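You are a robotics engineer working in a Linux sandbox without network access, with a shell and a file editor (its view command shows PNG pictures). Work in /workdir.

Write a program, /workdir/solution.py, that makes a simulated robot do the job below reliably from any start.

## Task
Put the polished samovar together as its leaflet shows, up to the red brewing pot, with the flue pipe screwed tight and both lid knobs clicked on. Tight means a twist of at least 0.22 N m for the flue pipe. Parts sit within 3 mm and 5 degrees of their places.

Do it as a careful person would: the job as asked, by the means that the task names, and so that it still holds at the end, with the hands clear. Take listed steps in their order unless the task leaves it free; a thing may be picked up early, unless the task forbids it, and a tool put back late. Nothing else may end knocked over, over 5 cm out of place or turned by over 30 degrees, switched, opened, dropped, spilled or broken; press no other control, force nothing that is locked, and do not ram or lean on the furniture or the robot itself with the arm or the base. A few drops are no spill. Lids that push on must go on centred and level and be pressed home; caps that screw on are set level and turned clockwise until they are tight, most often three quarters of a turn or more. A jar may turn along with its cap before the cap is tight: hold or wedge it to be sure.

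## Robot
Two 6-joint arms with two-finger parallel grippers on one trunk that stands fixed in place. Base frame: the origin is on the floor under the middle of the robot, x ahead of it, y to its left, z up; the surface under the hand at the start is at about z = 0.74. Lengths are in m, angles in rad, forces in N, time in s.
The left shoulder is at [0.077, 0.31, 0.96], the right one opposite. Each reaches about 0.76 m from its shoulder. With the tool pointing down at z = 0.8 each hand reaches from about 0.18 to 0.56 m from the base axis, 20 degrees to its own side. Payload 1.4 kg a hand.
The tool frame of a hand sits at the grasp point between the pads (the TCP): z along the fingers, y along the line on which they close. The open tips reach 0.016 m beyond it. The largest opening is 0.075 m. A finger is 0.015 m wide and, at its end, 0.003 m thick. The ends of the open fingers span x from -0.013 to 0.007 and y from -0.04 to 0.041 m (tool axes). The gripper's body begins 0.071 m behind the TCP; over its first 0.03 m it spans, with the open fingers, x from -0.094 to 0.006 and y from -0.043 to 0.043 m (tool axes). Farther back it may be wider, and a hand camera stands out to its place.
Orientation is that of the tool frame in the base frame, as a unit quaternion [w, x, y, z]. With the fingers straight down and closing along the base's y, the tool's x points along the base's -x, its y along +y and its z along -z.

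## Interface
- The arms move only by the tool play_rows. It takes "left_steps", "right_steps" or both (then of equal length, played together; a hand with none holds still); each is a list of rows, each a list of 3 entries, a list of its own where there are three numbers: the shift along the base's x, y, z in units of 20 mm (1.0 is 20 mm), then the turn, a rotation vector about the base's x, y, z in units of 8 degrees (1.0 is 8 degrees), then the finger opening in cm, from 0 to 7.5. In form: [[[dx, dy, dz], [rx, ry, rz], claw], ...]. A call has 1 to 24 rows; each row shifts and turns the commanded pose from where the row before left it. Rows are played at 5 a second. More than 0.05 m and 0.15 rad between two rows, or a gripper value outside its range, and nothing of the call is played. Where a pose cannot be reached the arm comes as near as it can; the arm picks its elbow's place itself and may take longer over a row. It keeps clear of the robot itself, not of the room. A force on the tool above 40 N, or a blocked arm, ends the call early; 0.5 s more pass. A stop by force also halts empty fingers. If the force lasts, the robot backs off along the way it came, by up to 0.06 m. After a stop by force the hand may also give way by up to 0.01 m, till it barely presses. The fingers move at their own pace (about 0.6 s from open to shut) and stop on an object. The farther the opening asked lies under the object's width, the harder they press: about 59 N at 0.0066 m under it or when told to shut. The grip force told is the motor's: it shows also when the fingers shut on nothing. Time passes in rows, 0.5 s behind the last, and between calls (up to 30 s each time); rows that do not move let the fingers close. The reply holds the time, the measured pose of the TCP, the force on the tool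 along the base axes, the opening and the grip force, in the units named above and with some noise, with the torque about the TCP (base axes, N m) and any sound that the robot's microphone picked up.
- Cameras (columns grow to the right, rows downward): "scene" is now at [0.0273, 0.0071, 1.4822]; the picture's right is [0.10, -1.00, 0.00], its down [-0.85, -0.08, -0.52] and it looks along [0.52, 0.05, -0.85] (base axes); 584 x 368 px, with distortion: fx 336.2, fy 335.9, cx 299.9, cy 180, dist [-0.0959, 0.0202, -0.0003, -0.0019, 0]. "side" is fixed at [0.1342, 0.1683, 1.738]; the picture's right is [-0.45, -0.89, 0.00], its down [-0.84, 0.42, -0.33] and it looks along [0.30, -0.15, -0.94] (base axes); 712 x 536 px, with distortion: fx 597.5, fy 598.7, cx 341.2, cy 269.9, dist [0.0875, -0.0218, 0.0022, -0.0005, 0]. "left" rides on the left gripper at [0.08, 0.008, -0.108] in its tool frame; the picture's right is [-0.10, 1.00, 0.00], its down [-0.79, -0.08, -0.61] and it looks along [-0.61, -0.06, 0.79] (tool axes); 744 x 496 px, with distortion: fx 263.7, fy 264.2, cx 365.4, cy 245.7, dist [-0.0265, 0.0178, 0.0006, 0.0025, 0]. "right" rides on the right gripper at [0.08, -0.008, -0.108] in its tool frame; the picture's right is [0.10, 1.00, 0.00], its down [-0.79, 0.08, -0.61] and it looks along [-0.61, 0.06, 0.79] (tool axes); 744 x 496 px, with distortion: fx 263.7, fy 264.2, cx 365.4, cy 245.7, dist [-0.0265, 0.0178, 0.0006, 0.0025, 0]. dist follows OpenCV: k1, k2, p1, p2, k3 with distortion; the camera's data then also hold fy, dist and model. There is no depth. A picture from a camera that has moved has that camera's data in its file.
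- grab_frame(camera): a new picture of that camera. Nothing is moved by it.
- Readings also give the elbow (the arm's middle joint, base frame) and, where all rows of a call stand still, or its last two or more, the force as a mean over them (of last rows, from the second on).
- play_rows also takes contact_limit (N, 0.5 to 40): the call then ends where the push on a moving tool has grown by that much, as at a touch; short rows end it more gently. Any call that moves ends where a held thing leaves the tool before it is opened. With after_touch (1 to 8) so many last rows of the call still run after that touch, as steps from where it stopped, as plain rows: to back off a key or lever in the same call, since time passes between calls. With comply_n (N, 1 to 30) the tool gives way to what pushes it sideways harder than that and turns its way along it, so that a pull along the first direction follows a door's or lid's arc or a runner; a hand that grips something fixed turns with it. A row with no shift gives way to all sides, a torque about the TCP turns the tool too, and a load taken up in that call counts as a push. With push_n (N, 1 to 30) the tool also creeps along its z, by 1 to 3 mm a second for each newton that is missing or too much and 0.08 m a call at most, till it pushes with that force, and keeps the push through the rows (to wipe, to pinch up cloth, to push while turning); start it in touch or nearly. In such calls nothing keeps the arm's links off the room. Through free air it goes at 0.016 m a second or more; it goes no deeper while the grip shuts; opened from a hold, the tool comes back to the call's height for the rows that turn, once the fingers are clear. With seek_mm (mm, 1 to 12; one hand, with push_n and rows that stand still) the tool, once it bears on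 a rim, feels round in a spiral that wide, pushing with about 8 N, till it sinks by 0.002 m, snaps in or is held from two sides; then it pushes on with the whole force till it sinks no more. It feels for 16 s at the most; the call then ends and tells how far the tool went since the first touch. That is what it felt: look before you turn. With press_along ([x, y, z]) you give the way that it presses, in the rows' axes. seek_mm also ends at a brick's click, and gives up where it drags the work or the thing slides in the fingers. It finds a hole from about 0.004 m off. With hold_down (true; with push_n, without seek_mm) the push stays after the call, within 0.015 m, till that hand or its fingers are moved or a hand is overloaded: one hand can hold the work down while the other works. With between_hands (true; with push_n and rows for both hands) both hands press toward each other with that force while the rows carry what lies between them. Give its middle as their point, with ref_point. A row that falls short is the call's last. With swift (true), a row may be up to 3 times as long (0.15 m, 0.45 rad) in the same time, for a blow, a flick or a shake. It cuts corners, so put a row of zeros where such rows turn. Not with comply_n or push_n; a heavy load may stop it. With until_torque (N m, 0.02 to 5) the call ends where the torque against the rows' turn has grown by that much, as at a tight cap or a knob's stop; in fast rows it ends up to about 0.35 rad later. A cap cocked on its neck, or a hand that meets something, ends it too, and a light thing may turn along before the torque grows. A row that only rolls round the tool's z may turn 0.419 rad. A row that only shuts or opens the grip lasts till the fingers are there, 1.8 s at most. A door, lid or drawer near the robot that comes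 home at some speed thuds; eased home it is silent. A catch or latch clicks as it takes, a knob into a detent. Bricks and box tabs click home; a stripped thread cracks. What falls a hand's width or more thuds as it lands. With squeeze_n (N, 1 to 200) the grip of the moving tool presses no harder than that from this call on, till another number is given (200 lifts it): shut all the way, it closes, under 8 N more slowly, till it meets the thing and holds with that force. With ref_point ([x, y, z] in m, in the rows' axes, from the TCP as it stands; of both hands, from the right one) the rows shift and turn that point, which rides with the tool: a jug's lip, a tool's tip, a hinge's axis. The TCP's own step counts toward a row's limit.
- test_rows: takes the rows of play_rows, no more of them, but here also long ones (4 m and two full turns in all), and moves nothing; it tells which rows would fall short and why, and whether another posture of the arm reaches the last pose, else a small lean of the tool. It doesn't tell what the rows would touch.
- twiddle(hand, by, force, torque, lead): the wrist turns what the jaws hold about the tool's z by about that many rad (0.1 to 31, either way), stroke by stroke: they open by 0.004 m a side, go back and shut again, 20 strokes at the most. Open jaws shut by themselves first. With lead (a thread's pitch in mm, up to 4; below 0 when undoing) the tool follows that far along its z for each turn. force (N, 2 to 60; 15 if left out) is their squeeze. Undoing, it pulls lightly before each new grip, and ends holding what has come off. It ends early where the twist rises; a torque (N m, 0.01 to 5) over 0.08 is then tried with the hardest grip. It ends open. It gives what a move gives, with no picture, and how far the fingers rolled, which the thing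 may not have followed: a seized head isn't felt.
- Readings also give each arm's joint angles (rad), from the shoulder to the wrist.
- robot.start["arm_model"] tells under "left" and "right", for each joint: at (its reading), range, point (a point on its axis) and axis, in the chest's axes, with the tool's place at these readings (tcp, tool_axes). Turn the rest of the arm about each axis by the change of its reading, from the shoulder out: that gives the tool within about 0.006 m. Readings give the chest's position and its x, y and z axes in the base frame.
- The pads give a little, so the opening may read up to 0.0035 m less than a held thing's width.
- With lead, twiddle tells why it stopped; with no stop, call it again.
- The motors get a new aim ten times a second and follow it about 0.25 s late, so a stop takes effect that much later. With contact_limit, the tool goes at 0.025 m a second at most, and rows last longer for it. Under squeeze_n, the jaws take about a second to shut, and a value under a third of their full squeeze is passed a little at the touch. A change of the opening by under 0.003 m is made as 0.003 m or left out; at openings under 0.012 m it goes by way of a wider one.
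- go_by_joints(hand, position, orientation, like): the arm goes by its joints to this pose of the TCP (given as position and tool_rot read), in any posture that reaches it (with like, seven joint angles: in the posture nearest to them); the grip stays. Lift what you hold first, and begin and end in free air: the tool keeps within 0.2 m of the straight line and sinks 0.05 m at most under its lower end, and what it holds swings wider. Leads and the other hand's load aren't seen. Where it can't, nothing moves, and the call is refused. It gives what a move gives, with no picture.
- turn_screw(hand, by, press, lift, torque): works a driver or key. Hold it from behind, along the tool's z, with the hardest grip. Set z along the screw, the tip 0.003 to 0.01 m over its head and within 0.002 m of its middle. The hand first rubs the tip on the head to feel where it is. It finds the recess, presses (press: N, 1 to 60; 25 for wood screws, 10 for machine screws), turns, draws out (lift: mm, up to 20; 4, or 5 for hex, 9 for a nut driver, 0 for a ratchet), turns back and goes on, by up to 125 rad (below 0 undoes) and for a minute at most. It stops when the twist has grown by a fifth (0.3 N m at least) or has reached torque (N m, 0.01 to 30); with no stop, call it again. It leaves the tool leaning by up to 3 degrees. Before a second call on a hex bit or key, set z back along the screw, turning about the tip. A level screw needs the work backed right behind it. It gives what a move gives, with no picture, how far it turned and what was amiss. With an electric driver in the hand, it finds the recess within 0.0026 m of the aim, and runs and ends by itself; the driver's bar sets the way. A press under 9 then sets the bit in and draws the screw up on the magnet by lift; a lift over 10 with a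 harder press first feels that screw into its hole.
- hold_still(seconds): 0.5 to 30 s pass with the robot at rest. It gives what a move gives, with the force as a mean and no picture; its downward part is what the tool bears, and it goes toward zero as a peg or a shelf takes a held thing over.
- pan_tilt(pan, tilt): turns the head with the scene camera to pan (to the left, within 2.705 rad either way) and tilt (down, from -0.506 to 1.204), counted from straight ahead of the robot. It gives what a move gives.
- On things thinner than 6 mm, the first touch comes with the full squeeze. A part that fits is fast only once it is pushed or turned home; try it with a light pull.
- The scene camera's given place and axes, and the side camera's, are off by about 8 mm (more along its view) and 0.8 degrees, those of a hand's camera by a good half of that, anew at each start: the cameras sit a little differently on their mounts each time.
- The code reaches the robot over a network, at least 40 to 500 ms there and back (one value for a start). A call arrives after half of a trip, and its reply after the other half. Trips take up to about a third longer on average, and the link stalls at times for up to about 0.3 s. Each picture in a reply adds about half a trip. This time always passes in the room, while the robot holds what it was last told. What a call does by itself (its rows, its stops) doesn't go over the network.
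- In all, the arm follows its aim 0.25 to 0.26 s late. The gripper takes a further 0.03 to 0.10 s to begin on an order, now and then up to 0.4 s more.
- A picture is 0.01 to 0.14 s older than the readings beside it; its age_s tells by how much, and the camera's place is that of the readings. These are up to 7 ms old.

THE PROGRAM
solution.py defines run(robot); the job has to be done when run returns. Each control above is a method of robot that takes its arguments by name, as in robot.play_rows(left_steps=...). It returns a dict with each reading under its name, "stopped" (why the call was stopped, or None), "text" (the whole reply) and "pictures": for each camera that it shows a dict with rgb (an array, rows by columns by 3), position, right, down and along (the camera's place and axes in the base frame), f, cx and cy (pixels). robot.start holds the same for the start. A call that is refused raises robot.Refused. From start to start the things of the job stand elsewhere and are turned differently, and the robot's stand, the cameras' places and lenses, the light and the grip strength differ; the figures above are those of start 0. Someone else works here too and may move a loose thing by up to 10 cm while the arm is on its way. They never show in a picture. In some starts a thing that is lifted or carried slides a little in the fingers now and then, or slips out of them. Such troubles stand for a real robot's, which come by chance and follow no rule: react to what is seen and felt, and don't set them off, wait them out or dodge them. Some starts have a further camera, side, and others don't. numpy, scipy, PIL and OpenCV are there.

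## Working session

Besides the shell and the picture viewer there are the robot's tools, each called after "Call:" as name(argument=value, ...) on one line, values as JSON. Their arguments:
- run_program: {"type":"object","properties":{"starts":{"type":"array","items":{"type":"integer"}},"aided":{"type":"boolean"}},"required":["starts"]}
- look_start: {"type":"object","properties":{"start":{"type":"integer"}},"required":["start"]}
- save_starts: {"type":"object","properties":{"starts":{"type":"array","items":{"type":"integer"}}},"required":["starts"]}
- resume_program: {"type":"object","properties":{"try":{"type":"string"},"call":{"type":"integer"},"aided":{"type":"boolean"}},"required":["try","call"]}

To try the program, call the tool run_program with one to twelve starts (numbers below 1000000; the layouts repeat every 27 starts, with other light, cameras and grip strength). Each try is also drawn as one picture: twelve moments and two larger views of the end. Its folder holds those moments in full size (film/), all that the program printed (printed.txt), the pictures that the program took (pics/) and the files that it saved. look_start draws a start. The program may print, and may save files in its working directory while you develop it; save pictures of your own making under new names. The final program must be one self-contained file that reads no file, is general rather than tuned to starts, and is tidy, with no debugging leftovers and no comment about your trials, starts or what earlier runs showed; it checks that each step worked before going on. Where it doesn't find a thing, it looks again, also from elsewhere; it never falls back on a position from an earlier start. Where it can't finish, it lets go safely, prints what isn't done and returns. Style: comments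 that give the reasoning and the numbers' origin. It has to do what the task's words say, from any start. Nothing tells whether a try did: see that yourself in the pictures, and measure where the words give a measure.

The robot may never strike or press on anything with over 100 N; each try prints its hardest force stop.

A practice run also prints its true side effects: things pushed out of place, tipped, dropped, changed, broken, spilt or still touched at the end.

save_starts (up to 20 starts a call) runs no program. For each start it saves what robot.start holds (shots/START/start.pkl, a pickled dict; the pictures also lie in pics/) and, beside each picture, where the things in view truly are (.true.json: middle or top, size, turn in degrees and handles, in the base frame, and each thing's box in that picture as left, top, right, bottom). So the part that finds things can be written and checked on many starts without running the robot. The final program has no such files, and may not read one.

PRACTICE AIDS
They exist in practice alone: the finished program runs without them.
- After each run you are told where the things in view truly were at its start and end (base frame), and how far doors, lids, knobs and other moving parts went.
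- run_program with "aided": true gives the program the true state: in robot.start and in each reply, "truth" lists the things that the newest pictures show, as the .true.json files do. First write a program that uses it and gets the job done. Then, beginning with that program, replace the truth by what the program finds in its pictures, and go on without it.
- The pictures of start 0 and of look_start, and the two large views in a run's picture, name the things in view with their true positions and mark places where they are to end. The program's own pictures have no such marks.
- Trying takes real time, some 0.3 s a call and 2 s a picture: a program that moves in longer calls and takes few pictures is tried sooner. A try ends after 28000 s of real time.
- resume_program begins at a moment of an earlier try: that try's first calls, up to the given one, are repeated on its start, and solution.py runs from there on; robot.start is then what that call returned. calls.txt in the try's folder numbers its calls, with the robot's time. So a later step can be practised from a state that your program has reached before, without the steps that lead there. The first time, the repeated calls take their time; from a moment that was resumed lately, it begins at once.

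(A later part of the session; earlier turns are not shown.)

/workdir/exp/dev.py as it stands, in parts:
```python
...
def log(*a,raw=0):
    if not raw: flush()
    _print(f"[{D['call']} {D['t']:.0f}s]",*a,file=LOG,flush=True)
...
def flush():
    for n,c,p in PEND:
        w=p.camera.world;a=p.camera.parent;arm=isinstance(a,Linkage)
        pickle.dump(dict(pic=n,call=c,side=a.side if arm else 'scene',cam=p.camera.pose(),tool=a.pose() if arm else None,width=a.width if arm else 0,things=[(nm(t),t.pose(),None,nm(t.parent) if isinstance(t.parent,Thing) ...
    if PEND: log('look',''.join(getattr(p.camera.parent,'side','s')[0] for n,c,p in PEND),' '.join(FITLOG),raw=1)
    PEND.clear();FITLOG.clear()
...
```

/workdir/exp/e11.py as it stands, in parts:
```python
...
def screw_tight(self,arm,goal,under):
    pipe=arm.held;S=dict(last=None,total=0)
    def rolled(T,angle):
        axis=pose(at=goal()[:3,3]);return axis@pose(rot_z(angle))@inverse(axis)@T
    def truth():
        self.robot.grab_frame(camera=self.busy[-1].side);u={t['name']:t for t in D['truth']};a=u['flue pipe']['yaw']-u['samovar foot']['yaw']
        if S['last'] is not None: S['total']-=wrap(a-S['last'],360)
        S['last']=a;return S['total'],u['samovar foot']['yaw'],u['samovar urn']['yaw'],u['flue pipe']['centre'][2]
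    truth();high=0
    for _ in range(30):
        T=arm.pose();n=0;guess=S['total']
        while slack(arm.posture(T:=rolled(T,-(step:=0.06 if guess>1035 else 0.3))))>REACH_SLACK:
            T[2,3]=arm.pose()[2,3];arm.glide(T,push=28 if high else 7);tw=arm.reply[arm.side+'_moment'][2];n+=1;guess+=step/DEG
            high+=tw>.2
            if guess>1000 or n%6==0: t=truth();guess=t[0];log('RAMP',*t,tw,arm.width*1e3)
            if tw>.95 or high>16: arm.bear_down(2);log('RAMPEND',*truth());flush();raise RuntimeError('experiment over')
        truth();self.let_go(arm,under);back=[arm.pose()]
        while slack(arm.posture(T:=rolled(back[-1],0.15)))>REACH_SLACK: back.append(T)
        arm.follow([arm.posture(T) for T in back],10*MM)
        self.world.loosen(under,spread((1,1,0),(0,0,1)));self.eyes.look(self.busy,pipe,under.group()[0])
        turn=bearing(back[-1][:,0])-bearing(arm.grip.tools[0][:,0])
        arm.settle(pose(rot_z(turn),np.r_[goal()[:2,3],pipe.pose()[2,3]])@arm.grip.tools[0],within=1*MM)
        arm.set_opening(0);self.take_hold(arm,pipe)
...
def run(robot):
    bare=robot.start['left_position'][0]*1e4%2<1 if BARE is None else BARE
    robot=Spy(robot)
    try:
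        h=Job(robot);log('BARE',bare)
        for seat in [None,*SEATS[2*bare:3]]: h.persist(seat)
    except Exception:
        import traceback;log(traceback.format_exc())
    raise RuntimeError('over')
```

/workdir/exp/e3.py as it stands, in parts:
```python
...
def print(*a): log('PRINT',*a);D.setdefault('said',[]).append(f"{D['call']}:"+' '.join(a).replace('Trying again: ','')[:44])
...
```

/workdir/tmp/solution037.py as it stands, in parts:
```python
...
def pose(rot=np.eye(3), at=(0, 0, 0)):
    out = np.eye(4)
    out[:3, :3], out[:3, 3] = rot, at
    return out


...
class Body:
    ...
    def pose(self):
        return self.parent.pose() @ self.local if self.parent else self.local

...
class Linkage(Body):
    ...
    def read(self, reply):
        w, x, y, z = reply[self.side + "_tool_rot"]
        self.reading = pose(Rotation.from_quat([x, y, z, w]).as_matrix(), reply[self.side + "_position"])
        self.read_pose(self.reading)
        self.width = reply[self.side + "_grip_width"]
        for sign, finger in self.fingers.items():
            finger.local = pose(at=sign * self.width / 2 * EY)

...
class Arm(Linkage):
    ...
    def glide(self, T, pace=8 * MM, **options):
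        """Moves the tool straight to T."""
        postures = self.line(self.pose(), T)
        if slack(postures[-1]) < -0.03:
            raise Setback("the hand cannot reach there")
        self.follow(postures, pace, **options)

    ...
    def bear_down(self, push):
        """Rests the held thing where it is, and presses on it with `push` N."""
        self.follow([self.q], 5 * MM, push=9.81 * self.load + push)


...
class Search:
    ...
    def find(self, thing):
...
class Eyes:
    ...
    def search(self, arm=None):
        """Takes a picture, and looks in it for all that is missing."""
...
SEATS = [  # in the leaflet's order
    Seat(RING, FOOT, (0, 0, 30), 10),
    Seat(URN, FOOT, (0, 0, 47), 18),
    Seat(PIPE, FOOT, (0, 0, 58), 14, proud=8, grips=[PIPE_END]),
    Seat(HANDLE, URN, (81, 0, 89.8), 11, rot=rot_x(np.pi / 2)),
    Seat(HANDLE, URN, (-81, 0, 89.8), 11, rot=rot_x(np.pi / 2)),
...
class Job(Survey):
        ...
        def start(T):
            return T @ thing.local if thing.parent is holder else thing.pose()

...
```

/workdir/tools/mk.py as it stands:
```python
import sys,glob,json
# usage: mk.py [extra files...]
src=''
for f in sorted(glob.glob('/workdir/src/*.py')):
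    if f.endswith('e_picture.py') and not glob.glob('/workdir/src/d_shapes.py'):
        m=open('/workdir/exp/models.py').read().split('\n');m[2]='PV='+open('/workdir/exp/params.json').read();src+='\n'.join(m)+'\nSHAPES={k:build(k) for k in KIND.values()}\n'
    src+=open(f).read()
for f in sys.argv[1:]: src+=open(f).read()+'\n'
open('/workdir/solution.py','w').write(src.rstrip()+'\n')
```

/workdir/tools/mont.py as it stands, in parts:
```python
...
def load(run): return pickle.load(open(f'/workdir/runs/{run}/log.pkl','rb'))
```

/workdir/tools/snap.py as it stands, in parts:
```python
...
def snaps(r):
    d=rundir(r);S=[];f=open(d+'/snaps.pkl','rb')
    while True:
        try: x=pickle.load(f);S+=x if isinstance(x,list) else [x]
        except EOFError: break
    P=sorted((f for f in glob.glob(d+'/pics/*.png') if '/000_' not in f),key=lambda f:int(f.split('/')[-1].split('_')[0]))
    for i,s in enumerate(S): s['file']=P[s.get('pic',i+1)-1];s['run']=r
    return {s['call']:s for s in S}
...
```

```bash
cd /workdir && python - <<'E'
s=open('exp/e11.py').read()
s=s.replace("step:=0.06 if guess>1035 else 0.3","step:=0.07 if (fine:=guess<45 or 195<guess<290 or 915<guess) else 0.3")
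s=s.replace("if guess>1000 or n%6==0","if fine or n%6==0")
s=s.replace("push=28 if high else 7","push=15 if high else 7")
s=s.replace("""            if tw>.95 or high>16: arm.bear_down(2);log('RAMPEND',*truth());flush();raise RuntimeError('experiment over')
""","""            if tw>.55 or high>16:
                arm.bear_down(2);log('RAMPEND',*truth());T=arm.pose()
                for k in range(12):
                    T=rolled(T,.07);T[2,3]=arm.pose()[2,3];arm.glide(T,push=15);log('BACK',*truth(),arm.reply[arm.side+'_moment'][2])
                flush();raise RuntimeError('experiment over')
""")
s=s.replace("for seat in [None,*SEATS[2*bare:3]]","for seat in [None,*(SEATS[:3] if not bare else SEATS[2:3] if robot.start['left_position'][0]!=RINGONLY else [SEATS[0],SEATS[2]])]")
open('exp/e11.py','w').write(s)
import pickle
d=pickle.load(open('shots/13/start.pkl','rb'));open('tmp/x.py','w').write(f"BARE=None;RINGONLY={d['left_position'][0]}\n")
E
cat tmp/x.py; python tools/mk.py exp/dev.py exp/e3.py exp/e11.py tmp/x.py
```

```text
BARE=None;RINGONLY=0.3166
```

Call:
run_program(starts=[8,13,2,11], aided=true)

```text
start 8: the program crashed; ended at 724 s after 545 calls; force stops 0; side effects: sv flue is still touched; picture: runs/044_start8/film.png
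truly, at the start (base frame, m): samovar foot middle [0.487, 0.033, 0.776], turned -98.0 degrees; vent ring middle [0.321, 0.168, 0.752], turned -15.0 degrees; samovar urn middle [0.513, 0.348, 0.796], turned 21.0 degrees; tap key middle [0.511, -0.319, 0.767], turned -130.0 degrees; samovar handle middle [0.591, -0.179, 0.757], turned -66.0 degrees; samovar handle middle [0.615, -0.234, 0.757], turned -66.0 degrees; samovar lid middle [0.44, -0.115, 0.753], turned -90.0 degrees; samovar crown middle [0.302, -0.162, 0.754], turned -135.0 degrees; red brewing pot middle [0.297, -0.299, 0.769], turned 170.0 degrees; brewing pot lid middle [0.442, -0.279, 0.754], turned 53.0 degrees; flue pipe middle [0.321, 0.307, 0.757], turned -67.0 degrees; lid knob middle [0.556, 0.192, 0.749], turned -125.0 degrees; lid knob middle [0.466, 0.158, 0.749], turned -24.0 degrees; polishing holder middle [0.591, -0.179, 0.753], turned -66.0 degrees
truly, at the end (base frame, m): samovar foot middle [0.349, 0.034, 0.776], turned -111.0 degrees; vent ring middle [0.321, 0.168, 0.752], turned -15.0 degrees; samovar urn middle [0.588, 0.388, 0.796], turned 21.0 degrees; tap key middle [0.511, -0.319, 0.767], turned -130.0 degrees; samovar handle middle [0.591, -0.179, 0.757], turned -66.0 degrees; samovar handle middle [0.615, -0.234, 0.757], turned -66.0 degrees; samovar lid middle [0.44, -0.115, 0.753], turned -90.0 degrees; samovar crown middle [0.302, -0.162, 0.754], turned -135.0 degrees; red brewing pot middle [0.297, -0.299, 0.769], turned 170.0 degrees; brewing pot lid middle [0.442, -0.279, 0.754], turned 53.0 degrees; flue pipe middle [0.349, 0.034, 0.866], turned -51.0 degrees; lid knob middle [0.556, 0.192, 0.749], turned -125.0 degrees; lid knob middle [0.466, 0.158, 0.749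], turned -24.0 degrees; polishing holder middle [0.591, -0.179, 0.753], turned -66.0 degrees; samovar leaflet middle [0.789, 0.021, 0.873], turned -95.0 degrees
Traceback (most recent call last):
  File "solution.py", line 2778, in run
    raise RuntimeError('over')
RuntimeError: over

start 13: the program crashed; ended at 569 s after 499 calls; force stops 0; side effects: sv flue is still touched; picture: runs/044_start13/film.png
truly, at the start (base frame, m): samovar foot middle [0.455, 0.041, 0.776], turned -31.0 degrees; vent ring middle [0.334, 0.179, 0.752], turned -144.0 degrees; samovar urn middle [0.524, 0.298, 0.796], turned -60.0 degrees; tap key middle [0.656, -0.108, 0.767], turned 102.0 degrees; samovar handle middle [0.577, -0.226, 0.757], turned -86.0 degrees; samovar handle middle [0.581, -0.286, 0.757], turned -86.0 degrees; samovar lid middle [0.413, -0.167, 0.753], turned -103.0 degrees; samovar crown middle [0.364, -0.35, 0.754], turned -13.0 degrees; red brewing pot middle [0.589, -0.382, 0.769], turned -7.0 degrees; brewing pot lid middle [0.62, -0.048, 0.754], turned -85.0 degrees; flue pipe middle [0.619, 0.063, 0.757], turned -19.0 degrees; lid knob middle [0.309, -0.206, 0.749], turned 11.0 degrees; lid knob middle [0.34, 0.07, 0.749], turned 147.0 degrees; polishing holder middle [0.576, -0.225, 0.753], turned -86.0 degrees
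truly, at the end (base frame, m): samovar foot middle [0.348, 0.026, 0.776], turned -43.0 degrees; vent ring middle [0.347, 0.026, 0.782], turned -157.0 degrees; samovar urn middle [0.524, 0.298, 0.796], turned -60.0 degrees; tap key middle [0.656, -0.108, 0.767], turned 102.0 degrees; samovar handle middle [0.577, -0.226, 0.757], turned -86.0 degrees; samovar handle middle [0.581, -0.286, 0.757], turned -86.0 degrees; samovar lid middle [0.413, -0.167, 0.753], turned -103.0 degrees; samovar crown middle [0.364, -0.35, 0.754], turned -13.0 degrees; red brewing pot middle [0.589, -0.382, 0.769], turned -7.0 degrees; brewing pot lid middle [0.62, -0.048, 0.754], turned -85.0 degrees; flue pipe middle [0.348, 0.026, 0.866], turned -2.0 degrees; lid knob middle [0.309, -0.206, 0.749], turned 11.0 degrees; lid knob middle [0.385, 0.299, 0.749], turned -151.0 degrees; polishing holder middle [0.576, -0.225, 0.753], turned -86.0 degrees
Traceback (most recent call last):
  File "solution.py", line 2778, in run
    raise RuntimeError('over')
RuntimeError: over

start 2: the program crashed; ended at 713 s after 541 calls; force stops 0; side effects: sv flue is still touched; picture: runs/044_start2/film.png
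truly, at the start (base frame, m): samovar foot middle [0.458, 0.075, 0.776], turned -159.0 degrees; vent ring middle [0.616, 0.136, 0.752], turned 127.0 degrees; samovar urn middle [0.415, 0.338, 0.796], turned -75.0 degrees; tap key middle [0.666, 0.05, 0.767], turned 163.0 degrees; samovar handle middle [0.628, -0.144, 0.757], turned -97.0 degrees; samovar handle middle [0.62, -0.203, 0.757], turned -97.0 degrees; samovar lid middle [0.494, -0.148, 0.753], turned -92.0 degrees; samovar crown middle [0.311, -0.011, 0.754], turned -118.0 degrees; red brewing pot middle [0.344, -0.146, 0.769], turned -59.0 degrees; brewing pot lid middle [0.41, -0.255, 0.754], turned 90.0 degrees; flue pipe middle [0.626, 0.308, 0.757], turned -10.0 degrees; lid knob middle [0.606, 0.035, 0.749], turned -149.0 degrees; lid knob middle [0.336, 0.179, 0.749], turned -113.0 degrees; polishing holder middle [0.628, -0.143, 0.753], turned -97.0 degrees
truly, at the end (base frame, m): samovar foot middle [0.342, 0.033, 0.776], turned -163.0 degrees; vent ring middle [0.341, 0.034, 0.782], turned 96.0 degrees; samovar urn middle [0.32, 0.014, 0.843], turned -46.0 degrees; tap key middle [0.666, 0.05, 0.767], turned 163.0 degrees; samovar handle middle [0.628, -0.144, 0.757], turned -97.0 degrees; samovar handle middle [0.62, -0.203, 0.757], turned -97.0 degrees; samovar lid middle [0.494, -0.148, 0.753], turned -92.0 degrees; samovar crown middle [0.327, 0.455, 0.754], turned 1.0 degrees; red brewing pot middle [0.344, -0.146, 0.769], turned -59.0 degrees; brewing pot lid middle [0.41, -0.255, 0.754], turned 90.0 degrees; flue pipe middle [0.342, 0.033, 0.866], turned -104.0 degrees; lid knob middle [0.606, 0.035, 0.749], turned -149.0 degrees; lid knob middle [0.336, 0.179, 0.749], turned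 -113.0 degrees; polishing holder middle [0.628, -0.143, 0.753], turned -97.0 degrees
Traceback (most recent call last):
  File "solution.py", line 2778, in run
    raise RuntimeError('over')
RuntimeError: over

start 11: the program crashed; ended at 736 s after 629 calls; force stops 0; side effects: sv flue is still touched; picture: runs/044_start11/film.png
truly, at the start (base frame, m): samovar foot middle [0.468, 0.195, 0.776], turned 44.0 degrees; vent ring middle [0.621, 0.105, 0.752], turned -8.0 degrees; samovar urn middle [0.529, 0.435, 0.796], turned -163.0 degrees; tap key middle [0.657, 0.037, 0.767], turned -49.0 degrees; samovar handle middle [0.623, -0.1, 0.757], turned -82.0 degrees; samovar handle middle [0.632, -0.16, 0.757], turned -82.0 degrees; samovar lid middle [0.49, -0.147, 0.753], turned -90.0 degrees; samovar crown middle [0.323, 0.208, 0.754], turned -38.0 degrees; red brewing pot middle [0.366, -0.17, 0.769], turned 88.0 degrees; brewing pot lid middle [0.381, 0.022, 0.754], turned 49.0 degrees; flue pipe middle [0.633, 0.227, 0.757], turned 50.0 degrees; lid knob middle [0.529, 0.083, 0.749], turned 118.0 degrees; lid knob middle [0.32, 0.044, 0.749], turned -41.0 degrees
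truly, at the end (base frame, m): samovar foot middle [0.35, 0.012, 0.776], turned -43.0 degrees; vent ring middle [0.351, 0.011, 0.782], turned -20.0 degrees; samovar urn middle [0.332, -0.011, 0.843], turned -43.0 degrees; tap key middle [0.657, 0.037, 0.767], turned -49.0 degrees; samovar handle middle [0.623, -0.1, 0.757], turned -82.0 degrees; samovar handle middle [0.632, -0.16, 0.757], turned -82.0 degrees; samovar lid middle [0.49, -0.147, 0.753], turned -90.0 degrees; samovar crown middle [0.323, 0.208, 0.754], turned -38.0 degrees; red brewing pot middle [0.366, -0.17, 0.769], turned 88.0 degrees; brewing pot lid middle [0.33, 0.472, 0.754], turned 108.0 degrees; flue pipe middle [0.35, 0.012, 0.866], turned 34.0 degrees; lid knob middle [0.529, 0.083, 0.749], turned 118.0 degrees; lid knob middle [0.38, 0.363, 0.749], turned -11.0 degrees; polishing holder middle [0.623, -0.1, 0.753], turned -82.0 degrees
Traceback (most recent call last):
  File "solution.py", line 2778, in run
    raise RuntimeError('over')
RuntimeError: over
```

```bash
cd /workdir && cp tmp/solution037.py solution.py; for s in 8 13 2 11; do echo -n "$s z: "; grep -h "RAMP " runs/044_start$s/log.txt | awk '{z=int($7*1000-860+.5); if(z!=l){printf "%d..%d:%d ", p,$4,z}; l=z;p=$4}'; echo; echo -n "   start: "; grep -h "RAMP " runs/044_start$s/log.txt | awk '$4<60{printf "%d:%d ", $4,$8*100}'; echo; echo -n "   end: "; grep -h "RAMP " runs/044_start$s/log.txt | awk '$4>1035{printf "%d:%d ", $4,$8*100}'; echo;  echo -n "   back: "; grep -h "BACK " runs/044_start$s/log.txt | awk '{printf "%d:%d ", $4,$8*100}'; echo; done
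```

```text
8 z: 0..4:10 234..238:9 242..246:10 246..250:9 395..515:8 619..739:7 959..963:6 
   start: 4:9 8:4 12:9 15:9 19:7 24:6 28:7 32:11 36:11 40:8 44:7 48:7 2:34 5:34 5:75 4:7 7:8 12:5 15:7 18:11 22:15 24:19 27:20 30:28 33:32 37:31 40:28 41:36 41:28 41:30 41:56 
   end: 1038:4 1042:7 1046:5 1050:11 1054:12 1057:13 1061:19 1065:17 1069:24 1072:25 1076:32 1080:36 1080:33 1080:51 1080:70 
   back: 1079:-35 1075:-38 5:-34 1:-30 -2:-35 -7:-32 -11:-20 -15:-17 -20:-12 -24:-7 -28:-7 -32:-9 -36:-5 40:-37 36:-35 32:-33 28:-25 23:-24 19:-11 14:-11 10:-7 6:-8 2:-9 -2:-6 -6:-6 
13 z: 0..3:10 7..11:11 11..15:10 237..241:9 241..245:10 245..249:9 452..588:8 690..812:7 952..956:6 
   start: 3:5 7:6 11:8 15:4 18:0 23:7 27:4 31:7 35:6 39:8 43:6 47:7 
   end: 1038:3 1042:7 1046:7 1050:8 1054:8 1058:13 1062:20 1066:22 1069:27 1073:35 1077:33 1080:51 1080:64 
   back: 1080:-16 1080:-2 1080:-28 1076:-32 1072:-32 1068:-27 1064:-20 1060:-18 1055:-8 1051:-7 1047:-4 1043:-7 
2 z: 0..4:10 233..238:9 428..530:8 633..751:7 954..958:6 
   start: 4:7 8:8 12:9 16:14 20:12 24:6 28:12 31:7 36:10 40:7 44:9 48:7 
   end: 1037:10 1042:8 1045:7 1049:3 1053:10 1057:10 1061:6 1066:7 1069:6 1073:5 1077:8 1096:24 1097:66 
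   back: 1097:-40 1094:-48 1090:-36 1085:-21 1080:-16 1076:-10 1072:-11 1068:-8 1064:-11 1060:-9 1055:-14 1052:-8 
11 z: 0..3:11 3..8:10 233..237:9 411..547:8 650..770:7 953..956:6 
   start: 3:2 8:9 12:6 15:4 19:5 24:6 28:5 32:9 35:6 40:6 43:8 47:5 
   end: 1036:6 1040:7 1044:8 1048:8 1053:4 1056:10 1060:8 1064:10 1068:6 1071:2 1076:10 1079:12 1083:18 1087:27 1090:34 1093:42 1093:39 1093:19 1094:48 1096:72 
   back: 1096:-54 1092:-41 1087:-24 1083:-14 1078:-10 1074:-8 1070:-4 1066:-7 1062:-5 1057:-10 1053:-3 1049:-7 
```

```bash
cd /workdir
python - <<'E'
import pickle,numpy as np,glob,re
for d in sorted(glob.glob('runs/04[12]_start*')):
    L=open(d+'/log.txt').read();e=re.search(r'\[(\d+) \d+s\] (UNDO)',L)
    if not e or 'STUCK' not in L: continue
    i=L.find('STATE 3pipe');B=[int(x) for x in re.findall(r'\[(\d+) \d+s\] +bear 3',L[i:e.start()])];a=B[-1]
    f=open(d+'/snaps.pkl','rb');y0=None;Y=[]
    while 1:
        try: x=pickle.load(f)
        except EOFError: break
        u={t['name']:t for t in x['truth']}
        if 'flue pipe' not in u: continue
        y=u['flue pipe']['yaw']-u['samovar foot']['yaw']
        if x['call']<a: y0=y
        elif x['call']<int(e[1]): first=y
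        last=y
    w=lambda y:int(1080+(y0-y+180)%360-180)
    print(d[5:],'first',w(first),'last',w(last))
E
python - <<'E'
import re,glob,numpy as np
# slope of the last steps of clean cycles, per start
for d in sorted(glob.glob('/workdir/runs/042_start*')):
    L=open(d+'/log.txt').read();R=[];F=[]
    for m in re.finditer(r'CYCLE (\S+) change \[(.*?)\] end (\S+) (\[.*\])',L):
        c=np.array(m[2].split(),float);t=eval(m[4])
        if abs(c[5])<4 and len(t)>7: R.append(t[-7:]);F.append(c[0])
    if R: print(d[-8:],len(R),np.mean(R,0).round().astype(int),'foot turn %.1f'%np.mean(F))
E
```

```text
041_start115 first 1095 last 1110
041_start4 first 1092 last 1108
041_start6 first 1095 last 1105
041_start97 first 1092 last 1115
042_start101 first 1093 last 1122
042_start110 first 1094 last 1118
042_start124 first 1094 last 1114
042_start6 first 1096 last 1124
042_start97 first 1095 last 1104
start101 11 [ 7  9 13 24 31 36 53] foot turn 0.0
start108 3 [ 7  8 18 26 31 42 54] foot turn -0.7
start110 7 [ 7  9 15 24 31 39 58] foot turn 0.0
start113 11 [ 6  9 14 23 31 40 54] foot turn -0.1
start115 11 [ 8 11 18 27 33 41 57] foot turn -0.1
start116 11 [ 5  9 18 24 30 41 55] foot turn -0.1
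start124 11 [ 5 10 13 21 29 40 53] foot turn -0.2
2_start4 12 [ 8  8 16 22 32 38 52] foot turn -0.1
2_start6 3 [ 8  8  9 19 27 33 53] foot turn 0.0
_start78 1 [ 6 10 19 28 29 42 60] foot turn 0.0
_start97 4 [ 9 14 19 27 27 26 54] foot turn 0.2
```

```bash
cd /workdir
sed -n 1,112p src/i_space.py
```

```text
# ----------------------------------------------------------------------------
# Keeping clear of things, and finding a way between them
# ----------------------------------------------------------------------------

REACH_SLACK = 0.07  # rad kept from the joints' ends, for friction, load and corrections
WAY_CLEARANCE = 20 * MM  # a moving hand trails its command by 10 mm and more
TIGHTEST = 2.6 * MM  # skins that cross have points nearer than this


@functools.cache
def hand_balls(opening):
    """Points on a hand, and a margin for each that grows with its distance from the tips."""
    points = np.vstack([PALM.skin, CAMERA_STALK.skin]
                       + [shape.skin + sign * opening / 2 * EY for sign, shape in FINGERS.items()])
    points = np.vstack([thinned(points[(low < points[:, 2]) & (points[:, 2] <= high)], cell * MM)
                        for low, high, cell in ((-0.008, 1, 4), (-0.04, -0.008, 9), (-1, -0.04, 17))])
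    return np.column_stack([points, np.minimum(0.07 * (0.0154 - points[:, 2]), 6 * MM)])


@functools.cache
def limb_balls():
    return [(joint, np.column_stack([np.linspace(a, b, int(length(np.subtract(b, a)) / 25) + 2)]) * MM, r * MM)
            for joint, a, b, r in LIMBS if joint > 1]


def swollen(placed, by):
    """Clouds of points round the placed shapes, `by` m farther out."""
    return [apply(T, shape.coarse_skin) + by * way for shape, T in placed for way in np.vstack([np.eye(3), -np.eye(3)])]


class Space:
    """What one arm has to keep clear of, as a cloud of points."""

    def __init__(self, arm, but=(), also=(), other_arm=True):
        self.arm = arm
        clouds = [apply(arm.world.trunk.pose(), TRUNK.skin), *also]
        clouds += [thing.skin() for thing in arm.world.things if thing.found and thing not in but and thing is not arm.held]
        for other in arm.world.arms:
            if other_arm and other is not arm:
                clouds += swollen(other.shapes(), 20 * MM)  # the robot stops well before its arms meet
        self.tree = cKDTree(np.vstack(clouds + arm.world.clutter), balanced_tree=False, compact_nodes=False)

    def gaps(self, q, opening, within, load=None):
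        """Clearance of each point of the arm, and of the thing `load` in its hand, up to `within`."""
        frames, hand = self.arm.frames_at(q), hand_balls(round(opening, 3))
        groups = [(apply(frames[-1], hand[:, :3]), hand[:, 3])]
        groups += [(apply(frames[joint], points), radius) for joint, points, radius in limb_balls()]
        if load:
            groups.append((apply(frames[-1] @ load.local, load.shape.coarse_skin), 0))
        gaps = [np.minimum(self.tree.query(points, distance_upper_bound=within + np.max(margin))[0],
                           points[:, 2] - TABLE_Z + 1 * MM) - margin for points, margin in groups]
        return np.minimum(np.concatenate(gaps), within)

    def gap(self, q):
        arm = self.arm
        return self.gaps(q, arm.width if arm.held else arm.opening, 40 * MM, arm.held).min()

    def detours(self, ends):
        """Postures to try on the way: first some above its two ends, then ever wilder mixes of those."""
        arm, known = self.arm, list(ends)
        # Higher up, the hand may have to draw back, or to lean back about what it holds.
        for up, (back, lean), q in itertools.product((0.04, 0.1, 0.18), ((0, 0), (0.07, 0), (0.03, 0.45)), ends):
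            T, (out, across, _) = arm.frames_at(q)[-1], rot_z(q[0]).T
            pivot = pose(at=(T @ arm.held.local if arm.held else T)[:3, 3])
            above = arm.posture(shifted(pivot, up * EZ - back * out) @ pose(rot_of(-lean * across)) @ inverse(pivot) @ T)
            if slack(above) > REACH_SLACK:
                known.append(above)
                yield above
        dice = np.random.default_rng(0)
        for wildness in np.linspace(0.1, 0.5, 400):
            one, other = dice.choice(known, 2)
            q = dice.normal(one + (other - one) * dice.random(6).round(), wildness)
            if slack(q := np.clip(q, JOINT_LOW + REACH_SLACK, JOINT_HIGH - REACH_SLACK)) > REACH_SLACK / 2:
                yield q

    def way_to(self, goal):
        """Postures that lead the arm to `goal`, if any. A tree of clear legs grows from each end till they meet."""
        ends = [self.arm.q, goal]
        # The ends lie near things, so less room is asked for there.
        at_ends = np.array([min(gap, 0.6 * gap) - 1.5 * MM for gap in map(self.gap, ends)])

        def toward(start, end):
            """The last clear posture on the straight way from `start` to `end`."""
            whole, done, last = sweep(end - start), 0, start
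            while done < whole:
                q = start + (end - start) * done / whole
                need = min(clearance, *(at_ends + 0.08 * sweep(ends - q)))
                if (spare := self.gap(q) - need) < 0:
                    return last
                done, last = done + spare + max(need, 6 * MM), q
            return end

        def nearest(tree, q):
            return min(tree, key=lambda way: sweep(way[-1] - q))

        for clearance in (WAY_CLEARANCE, WAY_CLEARANCE / 3):
            trees = [[end] for end in ends[:1]], [[end] for end in ends[1:]]
            for aim, k in itertools.product([goal, *self.detours(ends)], (0, 1)):
                branch = nearest(trees[k], aim)
                if sweep((q := toward(branch[-1], aim)) - branch[-1]) < 10 * MM and q is not goal:
                    continue
                trees[k].append(branch := branch + [q])
                other = nearest(trees[1 - k], q)
                if toward(q, other[-1]) is other[-1]:
                    rest, way = (branch + other[::-1])[::1 - 2 * k], []
                    while len(rest) > 1:  # leaves out the corners that can be cut
                        rest = rest[next(i for i in range(len(rest) - 1, 0, -1)
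                                         if i == 1 or toward(rest[0], rest[i]) is rest[i]):]
                        way.append(rest[0])
                    return way
```

```bash
cd /workdir && cat > tools/drops.py <<'E'
import re,glob,sys,pickle,numpy as np
for d in sorted(glob.glob('/workdir/runs/0[2-9]*_start*')):
    if int(d.split('/')[-1][:3])<int(sys.argv[1]): continue
    try: L=open(d+'/log.txt').read().split('\n')
    except OSError: continue
    for i,l in enumerate(L):
        if 'PRINT' in l and ('left the tool' in l or 'slipped out' in l):
            j=max(k for k in range(i) if ' MOVE ' in L[k]);m=re.search(r'MOVE (\S+) .*from \[(.*?)\] to \[(.*?)\]',L[j]);A=np.array(m[2].split(),float);B=np.array(m[3].split(),float)
            prev=[x for x in L[j:i] if re.search(r'way|glide|opening|bear',x)][-1];ph='way'+prev.split()[4] if ' way ' in prev else prev.split()[2]
            row=re.search(r'row (\d+)',l);z=next((re.search(r' z (\S+)',x)[1] for x in L[i:i+8] if 'glide' in x),'?')
            f=next((re.search(r'FIND '+m[1]+r' \[(.*?)\]',x)[1] for x in L[i:i+70] if re.search(r'FIND '+m[1]+r' \[',x)),None)
            off='lost'
            if f:
                p=np.array(f.split(),float)[:2];t=np.clip((p-A)@(B[:2]-A)/max((B[:2]-A)@(B[:2]-A),1),0,1);off='%d'%np.linalg.norm(p-A-t*(B[:2]-A))
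            print(d.split('/')[-1].replace('_start','/'),m[1],ph,'row',row and row[1],'z+60',z[:4],'len %d'%np.linalg.norm(B[:2]-A),'off',off,'thud'*any('thud' in x for x in L[i-4:i+2]))
E
python tools/drops.py 25
```

```text
025/18 lid opening row 7 z+60 871. len 438 off 1 
025/20 crown opening row 8 z+60 865. len 162 off 2 
025/23 pipe opening row 8 z+60 867. len 192 off lost 
026/13 pot way2 row 4 z+60 903. len 478 off 13 
027/23 knob opening row None z+60 852. len 367 off 53 
027/35 knob opening row None z+60 855. len 190 off 70 
027/35 knob opening row None z+60 857. len 265 off 28 
027/40 key opening row None z+60 875. len 378 off 4 
027/41 knob opening row None z+60 856. len 432 off 96 
027/41 knob opening row None z+60 850. len 346 off 129 
027/42 knob opening row None z+60 861. len 211 off 26 
027/43 knob opening row None z+60 854. len 280 off 65 
027/44 pipe glide row 7 z+60 898. len 43 off 35 thud
027/44 key opening row None z+60 880. len 409 off 16 
027/46 key opening row None z+60 867. len 324 off 5 
027/46 knob opening row None z+60 862. len 170 off 11 
027/46 knob opening row None z+60 851. len 300 off 16 
027/47 key opening row None z+60 860. len 352 off 18 
027/48 knob opening row None z+60 853. len 116 off 71 
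027/49 knob opening row None z+60 851. len 343 off 53 
027/49 knob opening row None z+60 859. len 168 off 29 
028/56 pot way3 row 14 z+60 ? len 178 off lost thud
029/56 pot glide row None z+60 871. len 178 off 5 
030/64 lid opening row 7 z+60 874. len 151 off 4 
030/67 crown way2 row 7 z+60 942. len 403 off 69 
031/45 knob opening row None z+60 855. len 129 off 191 
031/62 pipe opening row 7 z+60 874. len 183 off 13 
031/62 knob opening row None z+60 864. len 182 off 5 
031/62 knob opening row None z+60 861. len 258 off 50 
031/70 knob opening row None z+60 848. len 262 off 36 
031/77 pipe way3 row 10 z+60 941. len 59 off 43 
031/79 knob opening row None z+60 859. len 192 off 6 
031/80 pipe opening row 7 z+60 967. len 142 off 0 
031/80 knob opening row None z+60 870. len 270 off 96 
032/81 pipe way2 row 7 z+60 881. len 81 off 59 
033/100 pipe glide row 3 z+60 976. len 351 off lost 
033/100 pot glide row 1 z+60 832. len 246 off lost 
033/94 pipe opening row 8 z+60 971. len 395 off 5 
033/99 crown way3 row 6 z+60 995. len 145 off 14 thud
034/107 lid opening row 7 z+60 872. len 272 off 1 
034/107 crown glide row 1 z+60 878. len 400 off 4 
041/108 pipe way3 row 8 z+60 853. len 344 off 69 
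041/120 crown way2 row 4 z+60 930. len 334 off lost thud
041/124 pipe opening row 4 z+60 972. len 387 off lost 
042/108 crown opening row 6 z+60 868. len 77 off 0 
042/108 foot glide row 1 z+60 967. len 128 off 2 
042/113 ring opening row 7 z+60 859. len 161 off 5 
042/113 pipe opening row 5 z+60 862. len 48 off 5 
043/13 pipe opening row 6 z+60 871. len 42 off 56 
043/5 pipe way3 row 10 z+60 ? len 105 off 458 thud
```

```bash
cd /workdir && python tools/mk.py && cmp solution.py tmp/solution037.py && echo same
```

```text
same
```

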